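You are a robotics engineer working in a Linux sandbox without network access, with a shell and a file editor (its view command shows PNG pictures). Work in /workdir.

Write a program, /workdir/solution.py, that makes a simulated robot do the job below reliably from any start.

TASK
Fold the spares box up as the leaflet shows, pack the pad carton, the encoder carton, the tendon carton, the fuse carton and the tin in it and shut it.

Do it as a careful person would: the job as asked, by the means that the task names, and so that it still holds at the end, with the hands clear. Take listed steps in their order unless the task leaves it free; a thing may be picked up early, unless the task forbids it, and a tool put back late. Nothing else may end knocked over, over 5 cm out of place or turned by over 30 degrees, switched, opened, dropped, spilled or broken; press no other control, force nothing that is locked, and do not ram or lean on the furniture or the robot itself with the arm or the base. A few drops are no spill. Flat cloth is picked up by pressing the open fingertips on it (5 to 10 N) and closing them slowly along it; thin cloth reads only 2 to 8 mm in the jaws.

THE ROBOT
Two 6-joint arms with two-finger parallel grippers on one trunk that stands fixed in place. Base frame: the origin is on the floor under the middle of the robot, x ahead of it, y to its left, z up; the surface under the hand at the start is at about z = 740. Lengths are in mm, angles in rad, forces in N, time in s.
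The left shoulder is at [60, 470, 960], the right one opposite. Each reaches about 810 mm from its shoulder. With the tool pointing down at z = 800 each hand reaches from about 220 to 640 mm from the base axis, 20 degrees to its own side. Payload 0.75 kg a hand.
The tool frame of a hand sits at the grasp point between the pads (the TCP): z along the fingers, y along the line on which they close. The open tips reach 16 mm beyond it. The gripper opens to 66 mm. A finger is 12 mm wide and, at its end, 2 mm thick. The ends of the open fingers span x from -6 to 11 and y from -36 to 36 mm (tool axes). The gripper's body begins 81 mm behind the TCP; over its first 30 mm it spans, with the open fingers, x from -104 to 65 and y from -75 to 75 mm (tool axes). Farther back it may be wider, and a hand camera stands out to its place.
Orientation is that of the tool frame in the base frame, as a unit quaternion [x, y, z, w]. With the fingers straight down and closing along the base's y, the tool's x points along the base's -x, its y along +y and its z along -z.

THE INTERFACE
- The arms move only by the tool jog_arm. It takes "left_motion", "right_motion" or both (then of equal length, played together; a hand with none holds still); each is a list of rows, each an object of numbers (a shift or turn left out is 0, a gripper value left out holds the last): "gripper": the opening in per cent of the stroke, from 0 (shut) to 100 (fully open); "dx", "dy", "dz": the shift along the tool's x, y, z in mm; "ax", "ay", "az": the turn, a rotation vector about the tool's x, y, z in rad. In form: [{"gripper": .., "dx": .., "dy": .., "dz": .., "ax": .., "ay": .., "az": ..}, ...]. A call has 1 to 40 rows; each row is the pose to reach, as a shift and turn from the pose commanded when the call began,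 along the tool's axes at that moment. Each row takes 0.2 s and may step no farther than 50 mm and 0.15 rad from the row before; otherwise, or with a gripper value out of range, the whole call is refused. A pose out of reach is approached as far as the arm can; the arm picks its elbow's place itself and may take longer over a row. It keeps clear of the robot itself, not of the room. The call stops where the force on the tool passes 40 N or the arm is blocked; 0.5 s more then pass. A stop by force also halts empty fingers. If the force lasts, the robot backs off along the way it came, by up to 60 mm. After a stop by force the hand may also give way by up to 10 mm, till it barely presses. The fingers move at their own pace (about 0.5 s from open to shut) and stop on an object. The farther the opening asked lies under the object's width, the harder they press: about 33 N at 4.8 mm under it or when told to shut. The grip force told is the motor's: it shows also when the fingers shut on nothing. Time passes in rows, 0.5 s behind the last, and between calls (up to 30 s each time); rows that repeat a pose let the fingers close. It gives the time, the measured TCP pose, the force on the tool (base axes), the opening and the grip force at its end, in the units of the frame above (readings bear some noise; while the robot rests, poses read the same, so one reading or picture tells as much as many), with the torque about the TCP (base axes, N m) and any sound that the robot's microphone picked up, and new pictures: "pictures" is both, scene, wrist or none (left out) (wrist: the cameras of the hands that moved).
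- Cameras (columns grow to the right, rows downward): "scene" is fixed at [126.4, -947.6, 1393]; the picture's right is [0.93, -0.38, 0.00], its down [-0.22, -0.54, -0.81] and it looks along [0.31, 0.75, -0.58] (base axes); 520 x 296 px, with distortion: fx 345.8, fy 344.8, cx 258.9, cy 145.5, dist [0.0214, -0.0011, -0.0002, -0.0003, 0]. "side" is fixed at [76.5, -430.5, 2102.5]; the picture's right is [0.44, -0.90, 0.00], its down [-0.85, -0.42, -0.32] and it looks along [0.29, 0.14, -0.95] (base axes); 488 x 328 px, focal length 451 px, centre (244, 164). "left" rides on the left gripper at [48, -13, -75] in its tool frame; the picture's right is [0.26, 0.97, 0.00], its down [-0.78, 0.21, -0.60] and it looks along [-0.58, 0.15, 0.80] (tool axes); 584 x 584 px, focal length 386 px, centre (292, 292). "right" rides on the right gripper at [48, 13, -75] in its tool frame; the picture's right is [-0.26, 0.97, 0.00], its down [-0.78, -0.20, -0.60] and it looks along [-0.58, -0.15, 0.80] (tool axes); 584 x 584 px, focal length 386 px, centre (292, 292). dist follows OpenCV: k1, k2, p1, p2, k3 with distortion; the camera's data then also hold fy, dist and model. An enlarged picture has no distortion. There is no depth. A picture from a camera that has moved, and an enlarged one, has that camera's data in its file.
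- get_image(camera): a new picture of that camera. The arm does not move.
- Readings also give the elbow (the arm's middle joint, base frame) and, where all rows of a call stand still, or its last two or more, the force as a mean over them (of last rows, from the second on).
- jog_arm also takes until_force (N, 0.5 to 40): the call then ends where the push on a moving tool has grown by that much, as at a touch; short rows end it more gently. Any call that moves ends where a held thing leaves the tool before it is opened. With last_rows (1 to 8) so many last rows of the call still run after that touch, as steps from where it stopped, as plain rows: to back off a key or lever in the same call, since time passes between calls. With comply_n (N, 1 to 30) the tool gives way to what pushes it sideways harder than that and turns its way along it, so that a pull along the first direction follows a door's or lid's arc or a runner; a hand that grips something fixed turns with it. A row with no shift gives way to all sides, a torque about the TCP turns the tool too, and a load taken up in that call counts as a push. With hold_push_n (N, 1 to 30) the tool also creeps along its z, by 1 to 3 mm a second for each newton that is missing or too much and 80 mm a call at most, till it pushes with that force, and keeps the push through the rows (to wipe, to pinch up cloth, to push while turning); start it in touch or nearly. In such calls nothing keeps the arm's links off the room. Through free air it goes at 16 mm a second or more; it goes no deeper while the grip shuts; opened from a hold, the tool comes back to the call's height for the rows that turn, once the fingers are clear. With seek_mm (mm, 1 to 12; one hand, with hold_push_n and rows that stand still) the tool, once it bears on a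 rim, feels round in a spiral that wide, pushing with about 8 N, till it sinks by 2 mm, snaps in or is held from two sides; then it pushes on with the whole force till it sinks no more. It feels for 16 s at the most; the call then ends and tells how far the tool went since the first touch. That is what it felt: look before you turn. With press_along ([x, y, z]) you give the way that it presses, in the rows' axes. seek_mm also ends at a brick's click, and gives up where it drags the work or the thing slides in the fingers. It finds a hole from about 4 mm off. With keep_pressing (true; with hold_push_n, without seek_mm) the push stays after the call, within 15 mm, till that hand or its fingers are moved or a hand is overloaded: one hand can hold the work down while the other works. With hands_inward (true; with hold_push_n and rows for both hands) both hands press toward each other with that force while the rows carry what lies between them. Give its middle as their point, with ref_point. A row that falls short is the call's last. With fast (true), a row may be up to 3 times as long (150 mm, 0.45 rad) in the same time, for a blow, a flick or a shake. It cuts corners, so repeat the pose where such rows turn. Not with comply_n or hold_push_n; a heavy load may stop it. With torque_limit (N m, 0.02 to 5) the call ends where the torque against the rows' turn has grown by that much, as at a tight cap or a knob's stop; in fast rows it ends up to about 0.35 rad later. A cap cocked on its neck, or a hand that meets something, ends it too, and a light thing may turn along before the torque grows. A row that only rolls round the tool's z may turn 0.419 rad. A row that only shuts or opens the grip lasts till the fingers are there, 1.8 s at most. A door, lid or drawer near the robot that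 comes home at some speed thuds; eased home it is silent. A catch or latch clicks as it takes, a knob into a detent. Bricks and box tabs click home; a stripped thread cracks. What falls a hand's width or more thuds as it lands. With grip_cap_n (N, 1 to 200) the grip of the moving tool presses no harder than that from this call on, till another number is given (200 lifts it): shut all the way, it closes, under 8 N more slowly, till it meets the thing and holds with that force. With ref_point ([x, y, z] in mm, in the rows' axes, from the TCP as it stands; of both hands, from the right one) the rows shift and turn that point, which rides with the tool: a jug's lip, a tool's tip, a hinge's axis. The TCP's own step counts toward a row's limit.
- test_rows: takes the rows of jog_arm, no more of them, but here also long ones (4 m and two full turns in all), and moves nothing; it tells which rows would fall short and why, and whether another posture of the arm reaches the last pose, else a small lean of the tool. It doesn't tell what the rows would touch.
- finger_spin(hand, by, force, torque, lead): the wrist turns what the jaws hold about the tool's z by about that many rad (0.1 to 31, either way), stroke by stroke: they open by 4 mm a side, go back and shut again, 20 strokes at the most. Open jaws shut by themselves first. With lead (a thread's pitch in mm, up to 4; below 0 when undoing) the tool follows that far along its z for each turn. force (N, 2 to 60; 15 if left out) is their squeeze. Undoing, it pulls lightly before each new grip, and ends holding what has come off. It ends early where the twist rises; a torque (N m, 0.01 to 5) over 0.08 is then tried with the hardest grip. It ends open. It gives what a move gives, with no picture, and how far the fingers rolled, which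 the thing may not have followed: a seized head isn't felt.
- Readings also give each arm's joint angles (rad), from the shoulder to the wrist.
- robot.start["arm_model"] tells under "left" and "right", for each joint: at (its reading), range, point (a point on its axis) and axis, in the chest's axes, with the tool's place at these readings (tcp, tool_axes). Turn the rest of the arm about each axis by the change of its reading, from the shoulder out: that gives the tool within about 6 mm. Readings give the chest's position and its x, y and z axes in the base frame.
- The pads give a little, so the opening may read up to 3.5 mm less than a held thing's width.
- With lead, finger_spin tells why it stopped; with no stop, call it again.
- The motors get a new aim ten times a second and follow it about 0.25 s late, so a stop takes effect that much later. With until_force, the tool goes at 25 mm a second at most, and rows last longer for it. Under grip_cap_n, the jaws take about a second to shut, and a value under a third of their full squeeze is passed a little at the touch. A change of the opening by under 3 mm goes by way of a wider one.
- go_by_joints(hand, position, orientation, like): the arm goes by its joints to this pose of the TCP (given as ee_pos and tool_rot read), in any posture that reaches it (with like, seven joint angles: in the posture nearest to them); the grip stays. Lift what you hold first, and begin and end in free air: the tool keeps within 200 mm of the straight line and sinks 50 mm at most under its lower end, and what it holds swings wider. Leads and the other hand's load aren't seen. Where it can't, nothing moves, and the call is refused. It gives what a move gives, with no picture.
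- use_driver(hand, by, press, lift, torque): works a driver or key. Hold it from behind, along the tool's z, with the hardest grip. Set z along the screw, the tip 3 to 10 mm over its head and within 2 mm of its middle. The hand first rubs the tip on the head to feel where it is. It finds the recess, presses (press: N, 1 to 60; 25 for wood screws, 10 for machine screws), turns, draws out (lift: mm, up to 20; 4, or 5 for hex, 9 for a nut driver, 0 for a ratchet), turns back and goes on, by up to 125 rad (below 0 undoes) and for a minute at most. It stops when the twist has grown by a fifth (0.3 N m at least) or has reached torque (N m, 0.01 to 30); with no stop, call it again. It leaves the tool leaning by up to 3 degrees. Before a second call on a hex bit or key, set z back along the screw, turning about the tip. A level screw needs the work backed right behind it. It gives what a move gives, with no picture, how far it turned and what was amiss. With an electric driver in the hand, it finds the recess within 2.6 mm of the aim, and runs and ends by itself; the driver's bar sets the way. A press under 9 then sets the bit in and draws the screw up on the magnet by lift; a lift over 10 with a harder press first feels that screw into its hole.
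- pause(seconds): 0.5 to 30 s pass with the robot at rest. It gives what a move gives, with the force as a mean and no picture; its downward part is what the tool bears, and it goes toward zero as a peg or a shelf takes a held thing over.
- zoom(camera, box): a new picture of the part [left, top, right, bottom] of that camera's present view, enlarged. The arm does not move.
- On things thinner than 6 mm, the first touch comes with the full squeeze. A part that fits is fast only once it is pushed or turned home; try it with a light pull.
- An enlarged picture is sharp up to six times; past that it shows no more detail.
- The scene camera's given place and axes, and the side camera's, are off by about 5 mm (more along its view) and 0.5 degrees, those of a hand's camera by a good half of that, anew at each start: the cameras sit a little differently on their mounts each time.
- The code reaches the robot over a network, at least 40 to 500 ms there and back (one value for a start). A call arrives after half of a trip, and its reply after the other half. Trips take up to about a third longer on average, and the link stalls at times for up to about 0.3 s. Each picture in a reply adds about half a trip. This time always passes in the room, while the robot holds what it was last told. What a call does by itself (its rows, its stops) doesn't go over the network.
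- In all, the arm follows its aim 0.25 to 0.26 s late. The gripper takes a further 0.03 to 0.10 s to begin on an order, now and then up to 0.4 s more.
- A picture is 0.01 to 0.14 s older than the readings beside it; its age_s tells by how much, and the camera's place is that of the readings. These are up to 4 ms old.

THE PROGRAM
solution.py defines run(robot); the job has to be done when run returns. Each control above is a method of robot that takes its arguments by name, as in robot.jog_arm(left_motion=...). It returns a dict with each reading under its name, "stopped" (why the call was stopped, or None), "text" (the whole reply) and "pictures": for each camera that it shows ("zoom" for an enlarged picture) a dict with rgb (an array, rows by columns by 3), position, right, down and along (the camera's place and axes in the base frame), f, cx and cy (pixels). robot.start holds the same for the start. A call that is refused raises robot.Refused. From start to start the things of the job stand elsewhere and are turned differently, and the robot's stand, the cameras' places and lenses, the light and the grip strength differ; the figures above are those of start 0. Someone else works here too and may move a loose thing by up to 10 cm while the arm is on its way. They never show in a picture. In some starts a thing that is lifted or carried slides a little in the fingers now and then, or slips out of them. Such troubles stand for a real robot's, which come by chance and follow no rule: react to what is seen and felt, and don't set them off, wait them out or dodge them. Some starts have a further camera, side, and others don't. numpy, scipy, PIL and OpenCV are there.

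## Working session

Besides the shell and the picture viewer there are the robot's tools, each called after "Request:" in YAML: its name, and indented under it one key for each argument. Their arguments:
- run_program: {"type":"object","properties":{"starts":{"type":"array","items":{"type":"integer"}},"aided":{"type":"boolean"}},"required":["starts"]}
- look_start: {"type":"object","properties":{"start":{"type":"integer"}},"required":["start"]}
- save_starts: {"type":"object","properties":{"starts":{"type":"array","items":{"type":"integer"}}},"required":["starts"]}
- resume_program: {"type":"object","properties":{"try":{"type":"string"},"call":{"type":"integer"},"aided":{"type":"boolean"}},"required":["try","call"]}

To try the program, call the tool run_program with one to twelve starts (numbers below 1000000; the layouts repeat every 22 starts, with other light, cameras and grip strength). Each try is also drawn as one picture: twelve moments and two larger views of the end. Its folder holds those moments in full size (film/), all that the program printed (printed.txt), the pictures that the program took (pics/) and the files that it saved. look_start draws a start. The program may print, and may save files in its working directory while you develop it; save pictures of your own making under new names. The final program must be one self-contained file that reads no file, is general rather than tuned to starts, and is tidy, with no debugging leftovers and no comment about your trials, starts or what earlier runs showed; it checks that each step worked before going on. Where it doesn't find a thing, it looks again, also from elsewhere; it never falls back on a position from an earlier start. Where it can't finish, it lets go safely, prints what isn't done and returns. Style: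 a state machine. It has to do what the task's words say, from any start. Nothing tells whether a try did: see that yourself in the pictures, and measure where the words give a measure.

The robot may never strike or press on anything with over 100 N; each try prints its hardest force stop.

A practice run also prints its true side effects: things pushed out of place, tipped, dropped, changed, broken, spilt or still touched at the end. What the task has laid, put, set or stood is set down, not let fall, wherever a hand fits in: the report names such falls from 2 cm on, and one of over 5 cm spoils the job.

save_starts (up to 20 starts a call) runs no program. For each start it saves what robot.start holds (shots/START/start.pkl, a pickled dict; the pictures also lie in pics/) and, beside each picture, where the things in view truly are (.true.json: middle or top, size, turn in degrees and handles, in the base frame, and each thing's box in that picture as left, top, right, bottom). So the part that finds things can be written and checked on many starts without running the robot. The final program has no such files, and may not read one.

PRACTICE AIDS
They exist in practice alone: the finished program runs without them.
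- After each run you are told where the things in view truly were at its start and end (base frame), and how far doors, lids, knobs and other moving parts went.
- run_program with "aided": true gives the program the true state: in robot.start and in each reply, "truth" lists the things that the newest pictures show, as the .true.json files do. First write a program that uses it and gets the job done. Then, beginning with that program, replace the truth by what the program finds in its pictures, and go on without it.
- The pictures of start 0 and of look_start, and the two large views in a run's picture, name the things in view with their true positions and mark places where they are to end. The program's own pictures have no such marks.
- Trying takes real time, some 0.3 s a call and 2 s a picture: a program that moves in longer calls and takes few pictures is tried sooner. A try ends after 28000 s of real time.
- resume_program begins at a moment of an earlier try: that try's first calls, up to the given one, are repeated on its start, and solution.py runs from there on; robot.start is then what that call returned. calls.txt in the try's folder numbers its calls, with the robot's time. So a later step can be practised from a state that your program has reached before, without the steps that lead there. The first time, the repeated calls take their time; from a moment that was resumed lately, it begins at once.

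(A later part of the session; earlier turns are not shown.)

View /workdir/out/a.png

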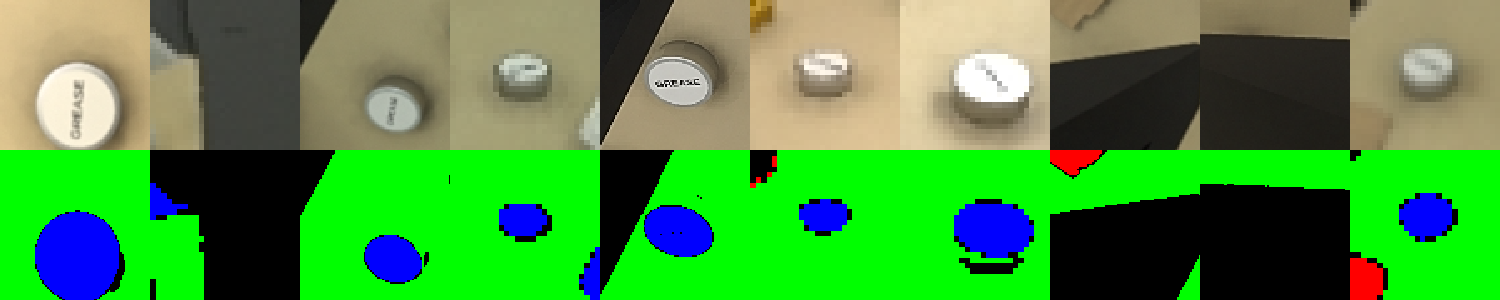

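```bash
cd /workdir; ls; ls src ex tools old/src1; wc -l src/*
```

```text
b
build.py
ex
old
out
pics
runs
shots
solution.py
src
start0
tools
ex:
cal.py
lib1.py
p1.py
p10.py
p11.py
p12.py
p13.py
p14.py
p14_rimpress.py
p15.py
p16.py
p17.py
p18.py
p19.py
p2.py
p20.py
p21.py
p22.py
p3.py
p4.py
p5.py
p6.py
p7.py
p8.py
p9.py

old/src1:
a_geom.py
b_arm.py
c_box.py
d_vision.py
e_rig.py
lib1.py
z_dev.py

src:
a_geom.py
b_arm.py
c_box.py
d_vision.py
z_dev.py

tools:
cal.py
cal2.py
fake.py
ffit.py
geo.py
id.py
kfit.py
kin.py
lag.py
lay.py
lean.py
lib.py
m2.py
maps.py
mos.py
ov.py
plot.py
rect.py
rl.py
say.py
side.py
sl.sh
stiff.py
stiff2.py
summ.py
t1.py
tipchk.py
tips.py
tv.py
txt.py
vis0.py
   95 src/a_geom.py
  250 src/b_arm.py
   81 src/c_box.py
  342 src/d_vision.py
   92 src/z_dev.py
  860 total
```

```bash
cd /workdir; cat src/a_geom.py src/b_arm.py
```

```text
"""Folds the spares box as its leaflet shows, packs the four cartons and the tin, and shuts it.

Lengths are in mm. A pose is a 4 x 4 matrix; a hand's pose is that of the point midway between
its fingertips. The box frame lies on the table under the middle of the box's floor, with y
toward the front wall and z up.
"""
import copy
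import itertools
import re

import cv2
import numpy as np
from scipy.ndimage import distance_transform_edt, map_coordinates
from scipy.spatial.transform import Rotation

X, Y, Z = np.eye(3)
TABLE = 740.0


# ---------------------------------------------------------------- geometry

def vec(*values):
    return np.array(values, float)


def unit(v):
    return v / np.linalg.norm(v, axis=-1, keepdims=True)


def sind(degrees):
    return np.sin(np.radians(degrees))


def cosd(degrees):
    return np.cos(np.radians(degrees))


def wrap(angle):
    return (angle + np.pi) % (2 * np.pi) - np.pi


def rot(rotvec):
    return cv2.Rodrigues(np.asarray(rotvec, float))[0]


def rotvec(matrix):
    return Rotation.from_matrix(matrix).as_rotvec()


def pose(position=(0, 0, 0), axes=np.eye(3)):
    out = np.eye(4)
    out[:3, :3], out[:3, 3] = axes, position
    return out


def on_table(place, height=0.0):
    """The pose of a thing that lies at (x, y, yaw)."""
    return pose((place[0], place[1], TABLE + height), rot(Z * place[2]))


def turn(axis, angle, point=(0, 0, 0)):
    """The rigid motion that turns by `angle` (rad) about `axis` through `point`."""
    axes = rot(axis * angle)
    return pose(point - axes @ point, axes)


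def hand_pose(position, along, across):
    """A pose with the fingers pointing `along` and closing, as nearly as may be, `across`."""
    z = unit(along)
    y = unit(across - z * (across @ z))
    return pose(position, np.column_stack([np.cross(y, z), y, z]))


def carry(frame, points):
    return np.asarray(points, float) @ frame[:3, :3].T + frame[:3, 3]


def shifted(frame, shift):
    return pose(shift) @ frame


def blend(a, b, share):
    spin = rotvec(a[:3, :3].T @ b[:3, :3])
    return pose(a[:3, 3] + share * (b[:3, 3] - a[:3, 3]), a[:3, :3] @ rot(share * spin))


def apart(a, b):
    """The distance (mm) and the angle (rad) between two poses."""
    return np.linalg.norm(a[:3, 3] - b[:3, 3]), np.linalg.norm(rotvec(a[:3, :3].T @ b[:3, :3]))


class Trouble(Exception):
    """A step did not go as it should."""


# ---------------------------------------------------------------- the arms

TIP = pose((3.6, 0, 16))                                   # the fingertips' middle, seen from the TCP
STROKE = 66.0                                              # the fingers' widest opening
JOINTS = [0, 1, 3, 4, 5, 6]                                # the readings that are real joints
PLAY = vec(3.0, 15.0, 9.5, 3.0, 4.5, 2.5) * 1e-3           # half of each joint's dead band, rad
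SAG = vec(0, 2.3, 1.7, 0, 0, 0) * 1e-3                     # rad per N m of the arm's weight
STIFFNESS = vec(75, 220, 170, 60, 100, 10)                 # N m per rad
JOINT_STEP = vec(0.10, 0.08, 0.11, 0.13, 0.13, 0.25)       # rad per row in free travel
FORWARD = np.column_stack([-Z, Y, X])                      # the tool's axes with a straight wrist


class Arm:
    """One arm's kinematics, and what it was last told.

    Joint vectors are true angles: the motors' readings plus `zero`, which is found from pictures.
    """

    def __init__(self, start, name):
        model = start["arm_model"][name]
        points = np.array(model["point"]) + start["chest position"]
        self.name = name
        self.sign = model["axis"][0][2]
        self.limits = np.array(model["range"])[JOINTS]
        self.shoulder = points[1]
        upper = points[3] - points[1]
        self.upper = np.linalg.norm(upper)
        self.fore = np.linalg.norm(points[5] - points[3])
        self.hand = np.linalg.norm(np.add(model["tcp"], start["chest position"]) - points[5])
        heading = rot(Z * self.sign * model["at"][0]) @ X
        self.crank = np.arctan2(upper @ heading, upper[2]) - model["at"][1]
        self.zero = np.zeros(6)
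        self.bias = np.zeros(6)         # lag that sag and dead band leave unexplained
        self.drive = np.zeros(6)        # the side of its dead band on which each joint is driven
        self.effort = np.zeros(6)       # how far each joint is commanded beyond its goal, to push
        self.told = None                # the TCP pose that the robot takes as commanded
        self.opening = STROKE
        self.read(start)
        self.goal = self.joints

    def read(self, reply):
        self.tcp = pose(reply[self.name + "_ee_pos"],
                        Rotation.from_quat(reply[self.name + "_tool_rot"]).as_matrix())
        self.motors = np.array(reply[self.name + "_joint angles"])[JOINTS]
        self.width = reply[self.name + "_grip_width"]
        for _ in range(2):              # the pose is read more finely than the angles
            tip, axes, points = self.chain(self.motors)
            wanted = self.tcp @ TIP
            jacobian = np.vstack([np.cross(axes, tip[:3, 3] - points).T / 0.1, axes.T / 0.001])
            miss = np.r_[(wanted - tip)[:3, 3] / 0.1, rotvec(wanted[:3, :3] @ tip[:3, :3].T) / 0.001]
            self.motors += np.linalg.solve(jacobian.T @ jacobian + np.eye(6) / 0.001 ** 2, jacobian.T @ miss)

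    @property
    def joints(self):
        return self.motors + self.zero

    @property
    def pose(self):
        return self.fk(self.joints)

    @property
    def aimed(self):
        return self.fk(self.goal)

    def chain(self, q):
        """The hand's pose, and each joint's axis and a point on it."""
        base = rot(Z * self.sign * q[0])
        elbow = self.shoulder + base @ rot(Y * (q[1] + self.crank)) @ Z * self.upper
        fore = base @ rot(Y * (q[1] + q[2] - np.pi / 2))
        wrist = elbow + fore[:, 0] * self.fore
        bent = fore @ rot(X * self.sign * q[3]) @ rot(Y * q[4])
        tip = pose(wrist + bent[:, 0] * self.hand, bent @ rot(X * self.sign * q[5]) @ FORWARD) @ TIP
        axes = np.array([Z * self.sign, base[:, 1], base[:, 1], fore[:, 0] * self.sign,
                         bent[:, 1], bent[:, 0] * self.sign])
        return tip, axes, np.array([self.shoulder, self.shoulder, elbow, wrist, wrist, wrist])

    def fk(self, q):
        return self.chain(q)[0]

    def ik(self, tip, margin=0.03):
        """The joints for a hand pose, elbow up and wrist bent down; None where it is out of reach."""
        reach = carry(tip, -TIP[:3, 3] - Z * self.hand) - self.shoulder
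        span = np.linalg.norm(reach)
        if not 150 < span < self.upper + self.fore - 4:
            return None
        heading = np.arctan2(reach[1], reach[0])
        lift = np.arccos((self.upper ** 2 + span ** 2 - self.fore ** 2) / (2 * self.upper * span))
        bend = np.arccos((span ** 2 - self.upper ** 2 - self.fore ** 2) / (2 * self.upper * self.fore))
        q1 = np.arccos(reach[2] / span) - lift - self.crank
        q2 = bend + self.crank
        m = (rot(Z * heading) @ rot(Y * (q1 + q2 - np.pi / 2))).T @ tip[:3, :3] @ FORWARD.T
        q = vec(self.sign * heading, q1, q2, self.sign * np.arctan2(m[1, 0], -m[2, 0]),
                np.arccos(np.clip(m[0, 0], -1, 1)), self.sign * np.arctan2(m[0, 1], m[0, 2]))
        motors = q - self.zero
        inside = (motors > self.limits[:, 0] + margin).all() and (motors < self.limits[:, 1] - margin).all()
        return q if inside and q[4] > 0.2 else None

    def solve(self, tip):
        q = self.ik(tip, margin=0.0)
        if q is None:
            raise Trouble(f"the {self.name} hand can't reach {np.round(tip[:3, 3])}")
        return q

    def sag(self, q):
        """How far the arm's weight turns each joint from its command."""
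        tip, axes, points = self.chain(q)
        shoulder, elbow, wrist = points[1:4]
        outer = 0.73 * (0.3 * elbow + 0.7 * wrist) + 0.72 * (0.55 * wrist + 0.45 * tip[:3, 3])
        inner = 0.8 * (0.28 * shoulder + 0.72 * elbow)
        lever = np.cross(axes[1], Z) * 9.81e-3
        return SAG * vec(0, (inner + outer - 2.25 * shoulder) @ lever, (outer - 1.45 * elbow) @ lever, 0, 0, 0)

    def command(self, q):
        """The TCP pose to command so that the joints come to rest at q."""
        drive = np.clip(self.drive + self.effort / PLAY * 6, -1, 1)
        return self.fk(q - self.zero - self.sag(q) - self.bias + PLAY * drive + self.effort) @ pose(-TIP[:3, 3])

    def pushing(self, q, force, point):
        """The effort with which the hand, at the joints q, exerts the force at the point."""
        _, axes, pivots = self.chain(q)
        return np.cross(axes, point - pivots) @ force * 1e-3 / STIFFNESS

    def line(self, poses, speed, spin):
        """Joint vectors, one a row, that lead from the last goal straight through the poses."""
        out, here, q = [], self.aimed, self.goal
        for there in poses:
            length, angle = apart(here, there)
            count = max(1, int(np.ceil(max(length / speed, angle / spin) * 5 - 1e-6)))
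            for i in range(1, count + 1):
                following = self.solve(blend(here, there, i / count))
                if np.abs(following - q).max() > 1.0:
                    raise Trouble(f"the {self.name} wrist would have to flip")
                out += self.sweep(q, following)
                q = following
            here = there
        return out

    def track(self, steps):
        """Rows for (pose, opening) or (pose, opening, force, point at which the hand exerts it)."""
        rows = []
        for there, opening, *push in steps:
            q = self.solve(there)
            rows.append((q, opening, self.pushing(q, *push) if push else np.zeros(6)))
        return rows

    @staticmethod
    def sweep(start, end):
        """Joint vectors, one a row, that lead evenly from start to end."""
        count = max(1, int(np.ceil(np.abs((end - start) / JOINT_STEP).max())))
        return list(start + np.outer(np.arange(1, count + 1) / count, end - start))


class Hands:
    """Moves the arms, making up for their joints' sag and dead band."""

    def __init__(self, robot):
        self.robot = robot
        self.left, self.right = Arm(robot.start, "left"), Arm(robot.start, "right")
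        self.reply = robot.start

    def call(self, control, **arguments):
        self.reply = getattr(self.robot, control)(**arguments)
        for arm in (self.left, self.right):
            if arm.name + "_ee_pos" in self.reply:
                arm.read(self.reply)
        return self.reply

    def anchor(self, arm):
        """Makes the commanded pose known, by commanding the pose that the arm is in."""
        arm.goal, arm.drive, arm.effort = arm.joints, np.zeros(6), np.zeros(6)
        arm.told = arm.command(arm.goal)
        try:
            self.call("go_by_joints", hand=arm.name, position=arm.told[:3, 3].tolist(),
                      orientation=Rotation.from_matrix(arm.told[:3, :3]).as_quat().tolist())
        except self.robot.Refused:
            pass

    def play(self, tracks, free=True, loose=False, **options):
        """Plays {arm: [(joints, opening, effort), ...]} row by row; `free` tells that nothing is touched."""
        length = max(map(len, tracks.values()))
        steps = {}
        for arm, track in tracks.items():
            if arm.told is None:
                self.anchor(arm)
            last = arm.joints if free else arm.goal
            steps[arm] = []
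            for q, opening, arm.effort in track + [track[-1]] * (length - len(track)):
                arm.drive = np.clip(arm.drive + (q - last) / 0.002, -1, 1)
                steps[arm].append((arm.command(q), opening))
                last = q
            arm.goal, arm.opening, _ = track[-1]
        rows = {arm: [] for arm in tracks}
        for i in range(length):
            before = {arm: rows[arm][-1][0] if i else arm.told for arm in tracks}
            parts = int(max(max(np.divide(apart(before[arm], steps[arm][i][0]), (48, 0.145))) for arm in tracks)) + 1
            for arm in tracks:
                target, opening = steps[arm][i]
                rows[arm] += [(blend(before[arm], target, k / parts), opening) for k in range(1, parts + 1)]
        total, first = len(next(iter(rows.values()))), 0
        while first < total:
            motion = {}
            for arm in tracks:
                chunk = rows[arm][first:first + 40]
                origin = np.linalg.inv(arm.told)
                motion[arm.name + "_motion"] = [self.row(origin @ target, opening) for target, opening in chunk]
                arm.told = chunk[-1][0]
            reply = self.call("jog_arm", **motion, **options)
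            fault = reply["stopped"] or "out of reach" * ("out of reach" in reply["text"])
            if not fault:
                first += 40
                continue
            if not (loose and "held thing" in fault):
                for arm in tracks:
                    arm.told, arm.goal = None, arm.joints
                raise Trouble(fault)
            first += int(re.search(r"row (\d+)", fault)[1]) - 1
            for arm in tracks:
                planned = arm.goal, arm.drive, arm.effort
                self.anchor(arm)
                arm.goal, arm.drive, arm.effort = planned
                rows[arm].insert(first, (blend(arm.told, rows[arm][first][0], 0.5), rows[arm][first][1]))
            total += 1

    @staticmethod
    def row(step, opening):
        values = [*step[:3, 3], *rotvec(step[:3, :3]), np.clip(100 * opening / STROKE, 0, 100)]
        return dict(zip(("dx", "dy", "dz", "ax", "ay", "az", "gripper"), map(float, values)))

    def move(self, arm, poses, opening=None, speed=120.0, spin=0.6, free=True, **options):
        """Leads one hand straight through the poses, at `speed` mm and `spin` rad a second at most."""
        opening = arm.opening if opening is None else opening
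        self.play({arm: [(q, opening, np.zeros(6)) for q in arm.line(poses, speed, spin)]}, free, **options)

    def follow(self, arm, steps, **options):
        """Leads one hand, in touch with its work, through (pose, opening[, force, point]), one a row."""
        self.play({arm: arm.track(steps)}, False, **options)

    def settle(self, arm, within=0.8, tries=4):
        """In free air, corrects the hand until it is that near its goal."""
        for _ in range(tries):
            miss = arm.joints - arm.goal
            if apart(arm.pose, arm.aimed)[0] < within and np.abs(miss).max() < 0.012:
                break
            arm.bias += 0.5 * np.clip(miss, -0.012, 0.012) * (np.abs(arm.drive) > 0.9)
            self.play({arm: [(arm.goal, arm.opening, arm.effort)]})

    def grip(self, arm, opening, **options):
        self.play({arm: [(arm.goal, opening, arm.effort)] * 2}, False, **options)
```

```bash
cd /workdir; cat src/c_box.py src/d_vision.py
```

```text
# ---------------------------------------------------------------- the box's shape

CARD = 2.5                      # thickness


def both_halves(half):
    return half + [(-x, y) for x, y in half[::-1]]


def make_panels():
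    """name: (parent, a point of the crease, the way out from it, outline), as the blank lies flat."""
    panels = {
        "floor": (None, (0, 0), Y, both_halves([(81.4, 86.6), (81.4, -86.7)])),
        "front": ("floor", (0, 86.6), Y, both_halves([(83, 137.6), (83, 86.6)])),
        "rim": ("front", (0, 137.6), Y, both_halves([(78.8, 144.4), (78.8, 137.6)])),
        "inner": ("rim", (0, 144.4), Y, both_halves([(27, 193.5), (28.5, 196.6), (61.5, 196.6), (63, 193.5),
                                                     (76, 193.5), (78.8, 144.4)])),
        "back": ("floor", (0, -86.7), -Y, both_halves([(81.5, -86.7), (81.5, -137.5)])),
        "lid": ("back", (0, -137.5), -Y, both_halves([(77.5, -137.5), (77.5, -301.3)])),
        "flap": ("lid", (0, -301.3), -Y, both_halves([(72.3, -301.3), (60.5, -344.3)])),
    }
    side = [(81.4, 84.1), (132.5, 84.1), (132.5, -84.1), (81.4, -84.1)]
    ear = [(84.8, 142.4), (120.8, 142.4), (130.8, 122.7), (130.8, 83.2), (84.8, 83.2)]
    wing = [(77.5, -144.3), (86, -146.3), (94, -151.5), (103, -161), (111.5, -174.5), (120.2, -191.7),
            (120.2, -278), (77.5, -294.3)]
    for s in (1, -1):
        panels["side", s] = ("floor", (81.4 * s, 0), X * s, [(x * s, y) for x, y in side])
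        for e in (1, -1):
            panels["ear", s, e] = (("side", s), (0, 83.2 * e), Y * e, [(x * s, y * e) for x, y in ear])
        panels["wing", s] = ("lid", (76.4 * s, 0), X * s, [(x * s, y) for x, y in wing])
    return {name: (parent, vec(*point, CARD / 2), way, np.array([(x, y, CARD / 2) for x, y in outline]))
            for name, (parent, point, way, outline) in panels.items()}


PANELS = make_panels()
CREASES = list(PANELS)[1:]


def edge_samples(step=4.0):
    """Points along all the panels' outlines, the outward direction at each, and its panel's number."""
    points, outward, panels = [], [], []
    for number, (_, _, _, outline) in enumerate(PANELS.values()):
        for a, b in zip(outline, np.roll(outline, -1, axis=0)):
            length = np.linalg.norm(b - a)
            normal = np.cross(b - a, Z) / length
            for s in np.linspace(2.5, length - 2.5, max(2, int(length / step))) if length >= 8 else ():
                points.append(a + (b - a) * s / length)
                outward.append(normal * np.sign(normal @ (a - outline.mean(axis=0))))
                panels.append(number)
    return np.array(points), np.array(outward), np.array(panels)


def lineage(name):
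    """The creases between a panel and the floor."""
    return [] if name == "floor" else [name] + lineage(PANELS[name][0])


EDGES = edge_samples()
CARRIES = np.array([[crease in lineage(name) for name in PANELS] for crease in CREASES])
HINGES = {name: np.cross(PANELS[name][2], Z) for name in CREASES}


def folded(angles, floor=np.eye(4)):
    """Where each panel is carried when the creases are at these angles (degrees; flat if left out)."""
    frames = {"floor": floor}
    for name in CREASES:
        parent, point = PANELS[name][:2]
        frames[name] = frames[parent] @ turn(HINGES[name], np.radians(angles.get(name, 0.0)), point)
    return frames


def breadth(name):
    """How far a panel reaches from its crease, tabs aside."""
    _, point, way, outline = PANELS[name]
    return ((outline - point) @ way).max() - 3.1 * (name == "inner")


def crease_frame(name, station=0.0):
    """A frame on the table under a crease of the flat blank, with y pointing out from it."""
    _, point, way, _ = PANELS[name]
    return pose(point * (1, 1, 0) + np.abs(HINGES[name]) * station, np.column_stack([HINGES[name], way, Z]))
# ---------------------------------------------------------------- pictures

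class View:
    """A picture with its camera.

    Colours are logarithms, taken against the table's own: `red` is log(red / green), `yellow` is
    log(green / blue). Card is told from the table by being a little redder.
    """

    def __init__(self, picture, arm=None, table_tone=None):
        self.picture, self.arm = picture, arm
        self.camera = arm.name if arm else "scene"
        axes = Rotation.from_matrix(np.column_stack([picture[k] for k in ("right", "down", "along")]))
        self.given = self.frame = pose(picture["position"], axes.as_matrix())
        if arm:
            self.motors = arm.motors.copy()
            self.mount = np.linalg.inv(arm.fk(arm.motors)) @ self.given
        log = np.log(cv2.GaussianBlur(picture["rgb"].astype(np.float32), (0, 0), 0.8) + 4)
        self.tones = np.dstack([log[..., 0] - log[..., 1], log[..., 1] - log[..., 2], log.max(axis=2)])
        self.balance(self.guess_table_tone() if table_tone is None else table_tone)

    def guess_table_tone(self):
        """Of the two common colours on the table's plane, the less red one."""
        tones = self.plan(self.tones, level_grid((435, -100), (185, 300), 8)).reshape(-1, 3)
        tones = tones[tones[:, 2] > np.log(70)]
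        if len(tones) < 50:
            return vec(0.1, 0.3, 5.1)
        tones = tones[tones[:, 1] > np.percentile(tones[:, 1], 70) - 0.15]
        return np.median(tones[np.abs(tones[:, 0] - np.percentile(tones[:, 0], 20)) < 0.03], axis=0)

    def balance(self, table_tone):
        self.table_tone = table_tone
        self.red, self.yellow, self.light = np.moveaxis(self.tones - table_tone.astype(np.float32), 2, 0)
        red, yellow, light = self.red, self.yellow, self.light
        self.card = (red > 0.05) & (red < 0.22) & (yellow > -0.06) & (yellow < 0.35) & (light > -1.2)
        self.bare = (np.abs(red) < 0.036) & (yellow > -0.09) & (yellow < 0.2) & (light > -0.65)
        self.white = (red > -0.16) & (red < 0.01) & (yellow > -0.35) & (yellow < -0.12) & (light > -0.5)

    @property
    def eye(self):
        return self.frame[:3, 3]

    def project(self, points):
        p = self.picture
        local = (points - self.eye) @ self.frame[:3, :3]
        xy = local[..., :2] / np.maximum(local[..., 2:], 1.0)
        if "dist" in p:
            square = np.minimum((xy ** 2).sum(axis=-1, keepdims=True), 2.0)
            xy = xy * (1 + p["dist"][0] * square + p["dist"][1] * square ** 2)
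        return xy * (p["f"], p.get("fy", p["f"])) + (p["cx"], p["cy"])

    def gradient(self, points, normals):
        """How far each point's image moves along its normal as the point moves in space."""
        at = self.project(points)
        return np.column_stack([((self.project(points + 0.1 * axis) - at) * normals).sum(axis=1) / 0.1
                                for axis in np.eye(3)])

    @staticmethod
    def sample(image, pixels, outside=np.nan):
        return map_coordinates(image, [pixels[..., 1] - 0.5, pixels[..., 0] - 0.5], order=1, cval=outside)

    def plan(self, image, grid):
        """The image's values at a grid of points; zero outside the picture."""
        pixels = np.clip(self.project(grid) - 0.5, -9, 9999).astype(np.float32)
        pixels[(grid - self.eye) @ self.frame[:3, 2] < 20] = -9
        return cv2.remap(image.astype(np.float32), pixels, None, cv2.INTER_LINEAR)

    def shadow(self, solids, origin, size, step):
        """A mask of the grid cells on the table that convex solids hide from this camera."""
        mask = np.zeros(size, np.uint8)
        for points in solids:
            stretch = (self.eye[2] - origin[2]) / np.maximum(self.eye[2] - points[:, 2:], 25)
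            cells = (self.eye + (points - self.eye) * stretch - origin)[:, 1::-1] / step
            cv2.fillConvexPoly(mask, cv2.convexHull(np.rint(cells * 8).astype(np.int32)), 1, shift=3)
        return mask

    def paint(self, polygons):
        """A mask of the pixels that the polygons cover."""
        mask = np.zeros(self.red.shape, np.uint8)
        for polygon in polygons:
            depth = (polygon - self.eye) @ self.frame[:3, 2] - 15
            kept = []
            for a, b, da, db in zip(polygon, np.roll(polygon, -1, axis=0), depth, np.roll(depth, -1)):
                kept += [a] * int(da > 0) + [a + (b - a) * da / (da - db + 1e-9)] * int(da * db < 0)
            if len(kept) > 2:
                cv2.fillPoly(mask, [np.rint((self.project(np.array(kept)) - 0.5) * 8).astype(np.int32)], 1, shift=3)
        return mask

    def steps(self, pixels, normals, reach):
        """Along each normal, the offset (px) at which card gives way to what lies behind; nan if none."""
        offsets = np.arange(-reach - 4, reach + 4.01, 0.5)
        beside = normals[:, None, None, ::-1] * (-1, 1) * vec(-2, 0, 2)[:, None]
        grid = pixels[:, None, None] + normals[:, None, None] * offsets[:, None, None] + beside
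        red = self.sample(self.red, grid).mean(axis=2)
        light = self.sample(self.light, grid, -9.0).min(axis=2)
        inner, outer = red[:, :-16], red[:, 16:]
        drop = red[:, 5:-11] - red[:, 11:-5]
        offsets = offsets[8:-8]
        fits = ((inner - outer > 0.035) & (inner > 0.04) & (inner < 0.22) & (outer > -0.18) & (outer < 0.06)
                & (light[:, :-16] > -1.3) & (light[:, 16:] > -0.85))
        score = np.where(fits, np.minimum(drop, 0.1 + 0.1 * drop), 0) * np.exp(-0.25 * (offsets / reach) ** 2)
        rows, best = np.arange(len(pixels)), np.clip(np.nan_to_num(score).argmax(axis=1), 1, len(offsets) - 2)
        before, peak, after = (drop[rows, best + k] for k in (-1, 0, 1))
        fine = np.clip(0.25 * (before - after) / np.minimum(before - 2 * peak + after, -1e-6), -0.5, 0.5)
        return np.where(score[rows, best] > 0.02, offsets[best] + fine, np.nan)


def level_grid(centre, half, step, height=TABLE):
    """Points on a level plane, rows along x and columns along y."""
    x, y = (c + step * np.arange(-n, n + 1) for c, n in zip(centre, np.rint(np.multiply(half, (1, 1)) / step)))
    return np.dstack([*np.meshgrid(x, y, indexing="ij"), np.full((len(x), len(y)), height)])


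def kernel(size):
    return cv2.getStructuringElement(cv2.MORPH_ELLIPSE, (size, size))


class Matcher:
    """Slides a shape over the table and sums, in each view, the evidence that it covers."""

    def __init__(self, evidence, centre, radius, reach, step, height=TABLE):
        """`evidence` pairs views with images that are 1 on the thing and -1 on what it would hide."""
        self.step, self.count = step, int(np.ceil(reach / step))
        cells = int(np.ceil(radius / step))
        grid = level_grid(centre, (cells + self.count) * step, step, height)
        self.origin, self.size = grid[self.count, self.count], (2 * cells + 1,) * 2
        self.places = level_grid(centre, self.count * step, step)[..., :2]
        self.maps = [(view, view.plan(image, grid)) for view, image in evidence]

    def scores(self, solids, rim=0):
        """For each place, the area (mm²) that speaks for the solids; `rim` cells round them should be free."""
        total = np.zeros(self.places.shape[:2])
        for view, evidence in self.maps:
            mask = view.shadow(solids, self.origin, self.size, self.step)
            wider = cv2.dilate(mask, kernel(2 * rim + 1))
            column, row, columns, rows = cv2.boundingRect(wider)
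            if rows:
                template = (1.5 * mask - 0.5 * wider)[row:row + rows, column:column + columns].astype(np.float32)
                window = evidence[row:row + rows + 2 * self.count, column:column + columns + 2 * self.count]
                total += cv2.matchTemplate(window, template, cv2.TM_CCORR)
        return total * self.step ** 2

    def best(self, scores):
        return scores.max(), self.places[np.unravel_index(scores.argmax(), scores.shape)]


# ---------------------------------------------------------------- tracking the box

SHAKE = vec(0.3, 0.3, 0.3, 0.001, 0.001, 0.001)        # by how much a single picture's camera may be off


class Tracker:
    """A Kalman filter on the box's place and creases, the joints' zeros and the cameras' mounts."""

    PLACE = slice(0, 3)
    ANGLES = slice(3, 17)
    BOX = slice(0, 17)
    ZERO = {"left": slice(17, 23), "right": slice(23, 29)}
    MOUNT = {"left": slice(29, 35), "right": slice(35, 41), "scene": slice(41, 47)}
    RIG = slice(17, 47)
    SHAKE = slice(47, 53)

    def __init__(self):
        self.x = np.zeros(53)
        self.cov = np.diag(np.r_[[20, 20, 0.1], [1e-3] * 14, [0.015, 0.005, 0.008, 0.05, 0.05, 0.07] * 2,
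                                 [4, 4, 4, 0.005, 0.005, 0.005] * 2, [6, 6, 6, 0.008, 0.008, 0.008], SHAKE] ** 2)

    @property
    def place(self):
        return self.x[self.PLACE].copy()

    @property
    def box(self):
        return on_table(self.place)

    @property
    def angles(self):
        return dict(zip(CREASES, np.degrees(self.x[self.ANGLES])))

    @property
    def spread(self):
        return np.sqrt(np.diag(self.cov))

    def reset(self, index, values, spread):
        """Forgets what is known of some entries, and puts a guess in its place."""
        self.x[index] = values
        self.cov[index, :] = self.cov[:, index] = 0
        index = np.atleast_1d(np.arange(len(self.x))[index])
        self.cov[index, index] = np.square(spread)

    def expect(self, crease, degrees, spread):
        self.reset(3 + CREASES.index(crease), np.radians(degrees), np.radians(spread))

    def loosen(self, distance, degrees=1.0):
        """Allows for the box having slid about that far, and its raised panels having given that much."""
        self.reset(self.PLACE, self.place, np.maximum(self.spread[self.PLACE], (distance, distance, distance / 220)))
        for (crease, angle), spread in zip(self.angles.items(), np.degrees(self.spread[self.ANGLES])):
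            self.expect(crease, angle, max(spread, degrees if angle > 5 and crease != "rim" else degrees / 8))

    def fix_rig(self):
        """Takes the joints' zeros and the cameras' mounts as known from now on."""
        self.reset(self.RIG, self.x[self.RIG], self.spread[self.RIG] / 100)

    def aim(self, view):
        """Sets the view's camera where the filter has it."""
        mount = self.x[self.MOUNT[view.camera]] + self.x[self.SHAKE]
        nominal = view.arm.fk(view.motors + self.x[self.ZERO[view.camera]]) @ view.mount if view.arm else view.given
        view.frame = nominal @ pose(mount[:3], rot(mount[3:]))

    def solids(self):
        return [carry(frame, PANELS[name][3]) for name, frame in folded(self.angles, self.box).items()]

    def search(self, views):
        """Moves the box and its doubtful creases, within their spread, to where they cover card best."""
        guess, spread = self.x.copy(), self.spread
        evidence = [(view, view.card * 1.0 - view.bare) for view in views]
        doubtful = [2] + [i for i in range(3, 17) if spread[i] > np.radians(2.5)]
        reach = 2.5 * spread[:2].max()
        for attempt in range(3):
            step = np.clip(reach / 12, 2.5, 5)
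            matcher = Matcher(evidence, self.x[:2], 400, reach, step)
            unlikely = 30 * (((matcher.places - guess[:2]) / spread[:2]) ** 2).sum(axis=2)
            before = self.x.copy()
            for i in doubtful:
                pitch = step / 200 if i == 2 else np.radians(1.5 if CREASES[i - 3] in ("back", "lid") else 3)
                values = np.arange(0, min(2.5 * spread[i], np.pi), pitch)
                values = guess[i] + np.r_[values, -values[1:]]
                if i > 2:
                    values = values[(values > -0.1) & (values < 2.3)]
                elif attempt:
                    values = self.x[2] + pitch * np.arange(-3, 4)
                trials = []
                for self.x[i] in values:
                    score, place = matcher.best(matcher.scores(self.solids()) - unlikely)
                    trials.append((score - 30 * ((self.x[i] - guess[i]) / spread[i]) ** 2, self.x[i], *place))
                _, self.x[i], *place = max(trials)
            self.x[:2] = place
            if np.abs(self.x - before)[:2].max() < 4 and np.abs(self.x - before)[2:17].max() < 0.05:
                break
            reach = min(reach, 20)

    def jacobian(self, view, points, normals, panels):
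        """How each point's image moves along its normal with each entry of the filter."""
        grad = view.gradient(points, normals)
        out = np.zeros((len(points), len(self.x)))

        def about(axis, point):
            return np.cross(points - point, grad) @ axis

        out[:, :2], out[:, 2] = grad[:, :2], about(Z, self.box[:3, 3])
        frames = folded(self.angles, self.box)
        for i, crease in enumerate(CREASES):
            frame = frames[crease]
            out[:, 3 + i] = CARRIES[i][panels] * about(frame[:3, :3] @ HINGES[crease], carry(frame, PANELS[crease][1]))
        axes = view.frame[:3, :3]
        camera = -np.hstack([grad @ axes, np.cross(points - view.eye, grad) @ axes])
        out[:, self.MOUNT[view.camera]] = out[:, self.SHAKE] = camera
        if view.arm:
            _, axes, pivots = view.arm.chain(view.motors + self.x[self.ZERO[view.camera]])
            out[:, self.ZERO[view.camera]] = -np.column_stack([about(a, p) for a, p in zip(axes, pivots)])
        return out

    def outline(self, view):
        """Points of the box's silhouette: on the flat blank, their panels, their pixels and normals."""
        frames = folded(self.angles, self.box)
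        mask = view.paint([carry(frames[name], panel[3] + Z * face * CARD / 2)
                           for name, panel in PANELS.items() for face in (-1, 1)])
        flat, outward, panels = EDGES
        points, pixels = self.placed(flat, panels), view.project(self.placed(flat, panels))

        def image_of(direction):
            return view.project(self.placed(flat + direction, panels)) - pixels

        normals = unit(image_of(np.cross(outward, Z))[:, ::-1] * (-1, 1) + 1e-9)
        normals *= np.sign((image_of(outward) * normals).sum(axis=1))[:, None]
        flat = flat + np.outer(np.sign((image_of(Z) * normals).sum(axis=1)), Z) * CARD / 2
        pixels = view.project(self.placed(flat, panels))
        free = np.all([view.sample(mask, pixels + normals * gap, 1) == 0 for gap in (2.5, 4, 6)], axis=0)
        free &= (points - view.eye) @ view.frame[:3, 2] > 25
        return flat[free], panels[free], pixels[free], normals[free]

    def placed(self, flat, panels):
        frames = np.array(list(folded(self.angles, self.box).values()))[panels]
        return np.einsum("nij,nj->ni", frames[:, :3, :3], flat) + frames[:, :3, 3]

    def promise(self, view):
        """The information that a picture from this place would add; the fingers hide its lower half."""
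        self.aim(view)
        flat, panels, pixels, normals = self.outline(view)
        rows = self.jacobian(view, self.placed(flat, panels), normals, panels)[pixels[:, 1] < view.picture["cy"]]
        return rows.T @ rows / 4

    def fit(self, views, search=True):
        """Fits the filter to the silhouettes in the views; gives the number of edge points that match."""
        self.reset(self.SHAKE, 0, SHAKE)
        prior, information = self.x.copy(), np.linalg.inv(self.cov)
        for view in views:
            self.aim(view)
        if search:
            self.search(views)
        reaches = []
        for view in views:
            flat, panels, _, normals = self.outline(view)
            jacobian = self.jacobian(view, self.placed(flat, panels), normals, panels)
            spread = np.sqrt(((jacobian @ self.cov) * jacobian).sum(axis=1))
            reaches.append(min(2.5 * np.percentile(np.r_[spread, 1], 80), (12 if view.arm else 5) if search else 50))
        for shrink in (1, 0.7, 0.4, 0) if search else (1, 1, 0.7, 0.5, 0.35, 0.2, 0.1, 0.05, 0):
            matches = []
            for view, reach in zip(views, reaches):
                self.aim(view)
                reach = np.ceil(max(reach * shrink, 3))
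                flat, panels, pixels, normals = self.outline(view)
                offsets = view.steps(pixels, normals, reach)
                good = np.isfinite(offsets)
                matches.append((view, reach, flat[good], panels[good], normals[good],
                                (pixels + normals * offsets[:, None])[good]))
            for narrowing in (3, 5, 8):
                total, pull, matched = information.copy(), information @ (self.x - prior), 0
                for view, reach, flat, panels, normals, seen in matches:
                    self.aim(view)
                    points = self.placed(flat, panels)
                    miss = ((view.project(points) - seen) * normals).sum(axis=1)
                    jacobian = self.jacobian(view, points, normals, panels)
                    weight = 0.4 / (max(0.6, reach / narrowing) ** 2 + miss ** 2)
                    total += jacobian.T @ (jacobian * weight[:, None])
                    pull += jacobian.T @ (weight * miss)
                    matched += (np.abs(miss) < 1.5).sum()
                self.x -= np.linalg.solve(total, pull)
        self.cov = np.linalg.inv(total)
        self.x[self.SHAKE] = 0
        for view in views:
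            self.aim(view)
        return matched

    def mismatch(self, view):
        """The area (mm²) in which the view shows table under the model, or card close round it."""
        grid = level_grid(self.x[:2], 420, 3)
        mask = view.shadow(self.solids(), grid[0, 0], grid.shape[:2], 3)
        slack = kernel(3 if view.arm else 5)
        around = (cv2.dilate(mask, kernel(31)) > cv2.dilate(mask, slack)) & (grid[..., 0] < 590)
        wrong = around * (view.plan(view.card, grid) > 0.5) | cv2.erode(mask, slack) * (view.plan(view.bare, grid) > 0.5)
        return 9 * int(cv2.morphologyEx(wrong, cv2.MORPH_OPEN, np.ones((2, 2), np.uint8)).sum())
```

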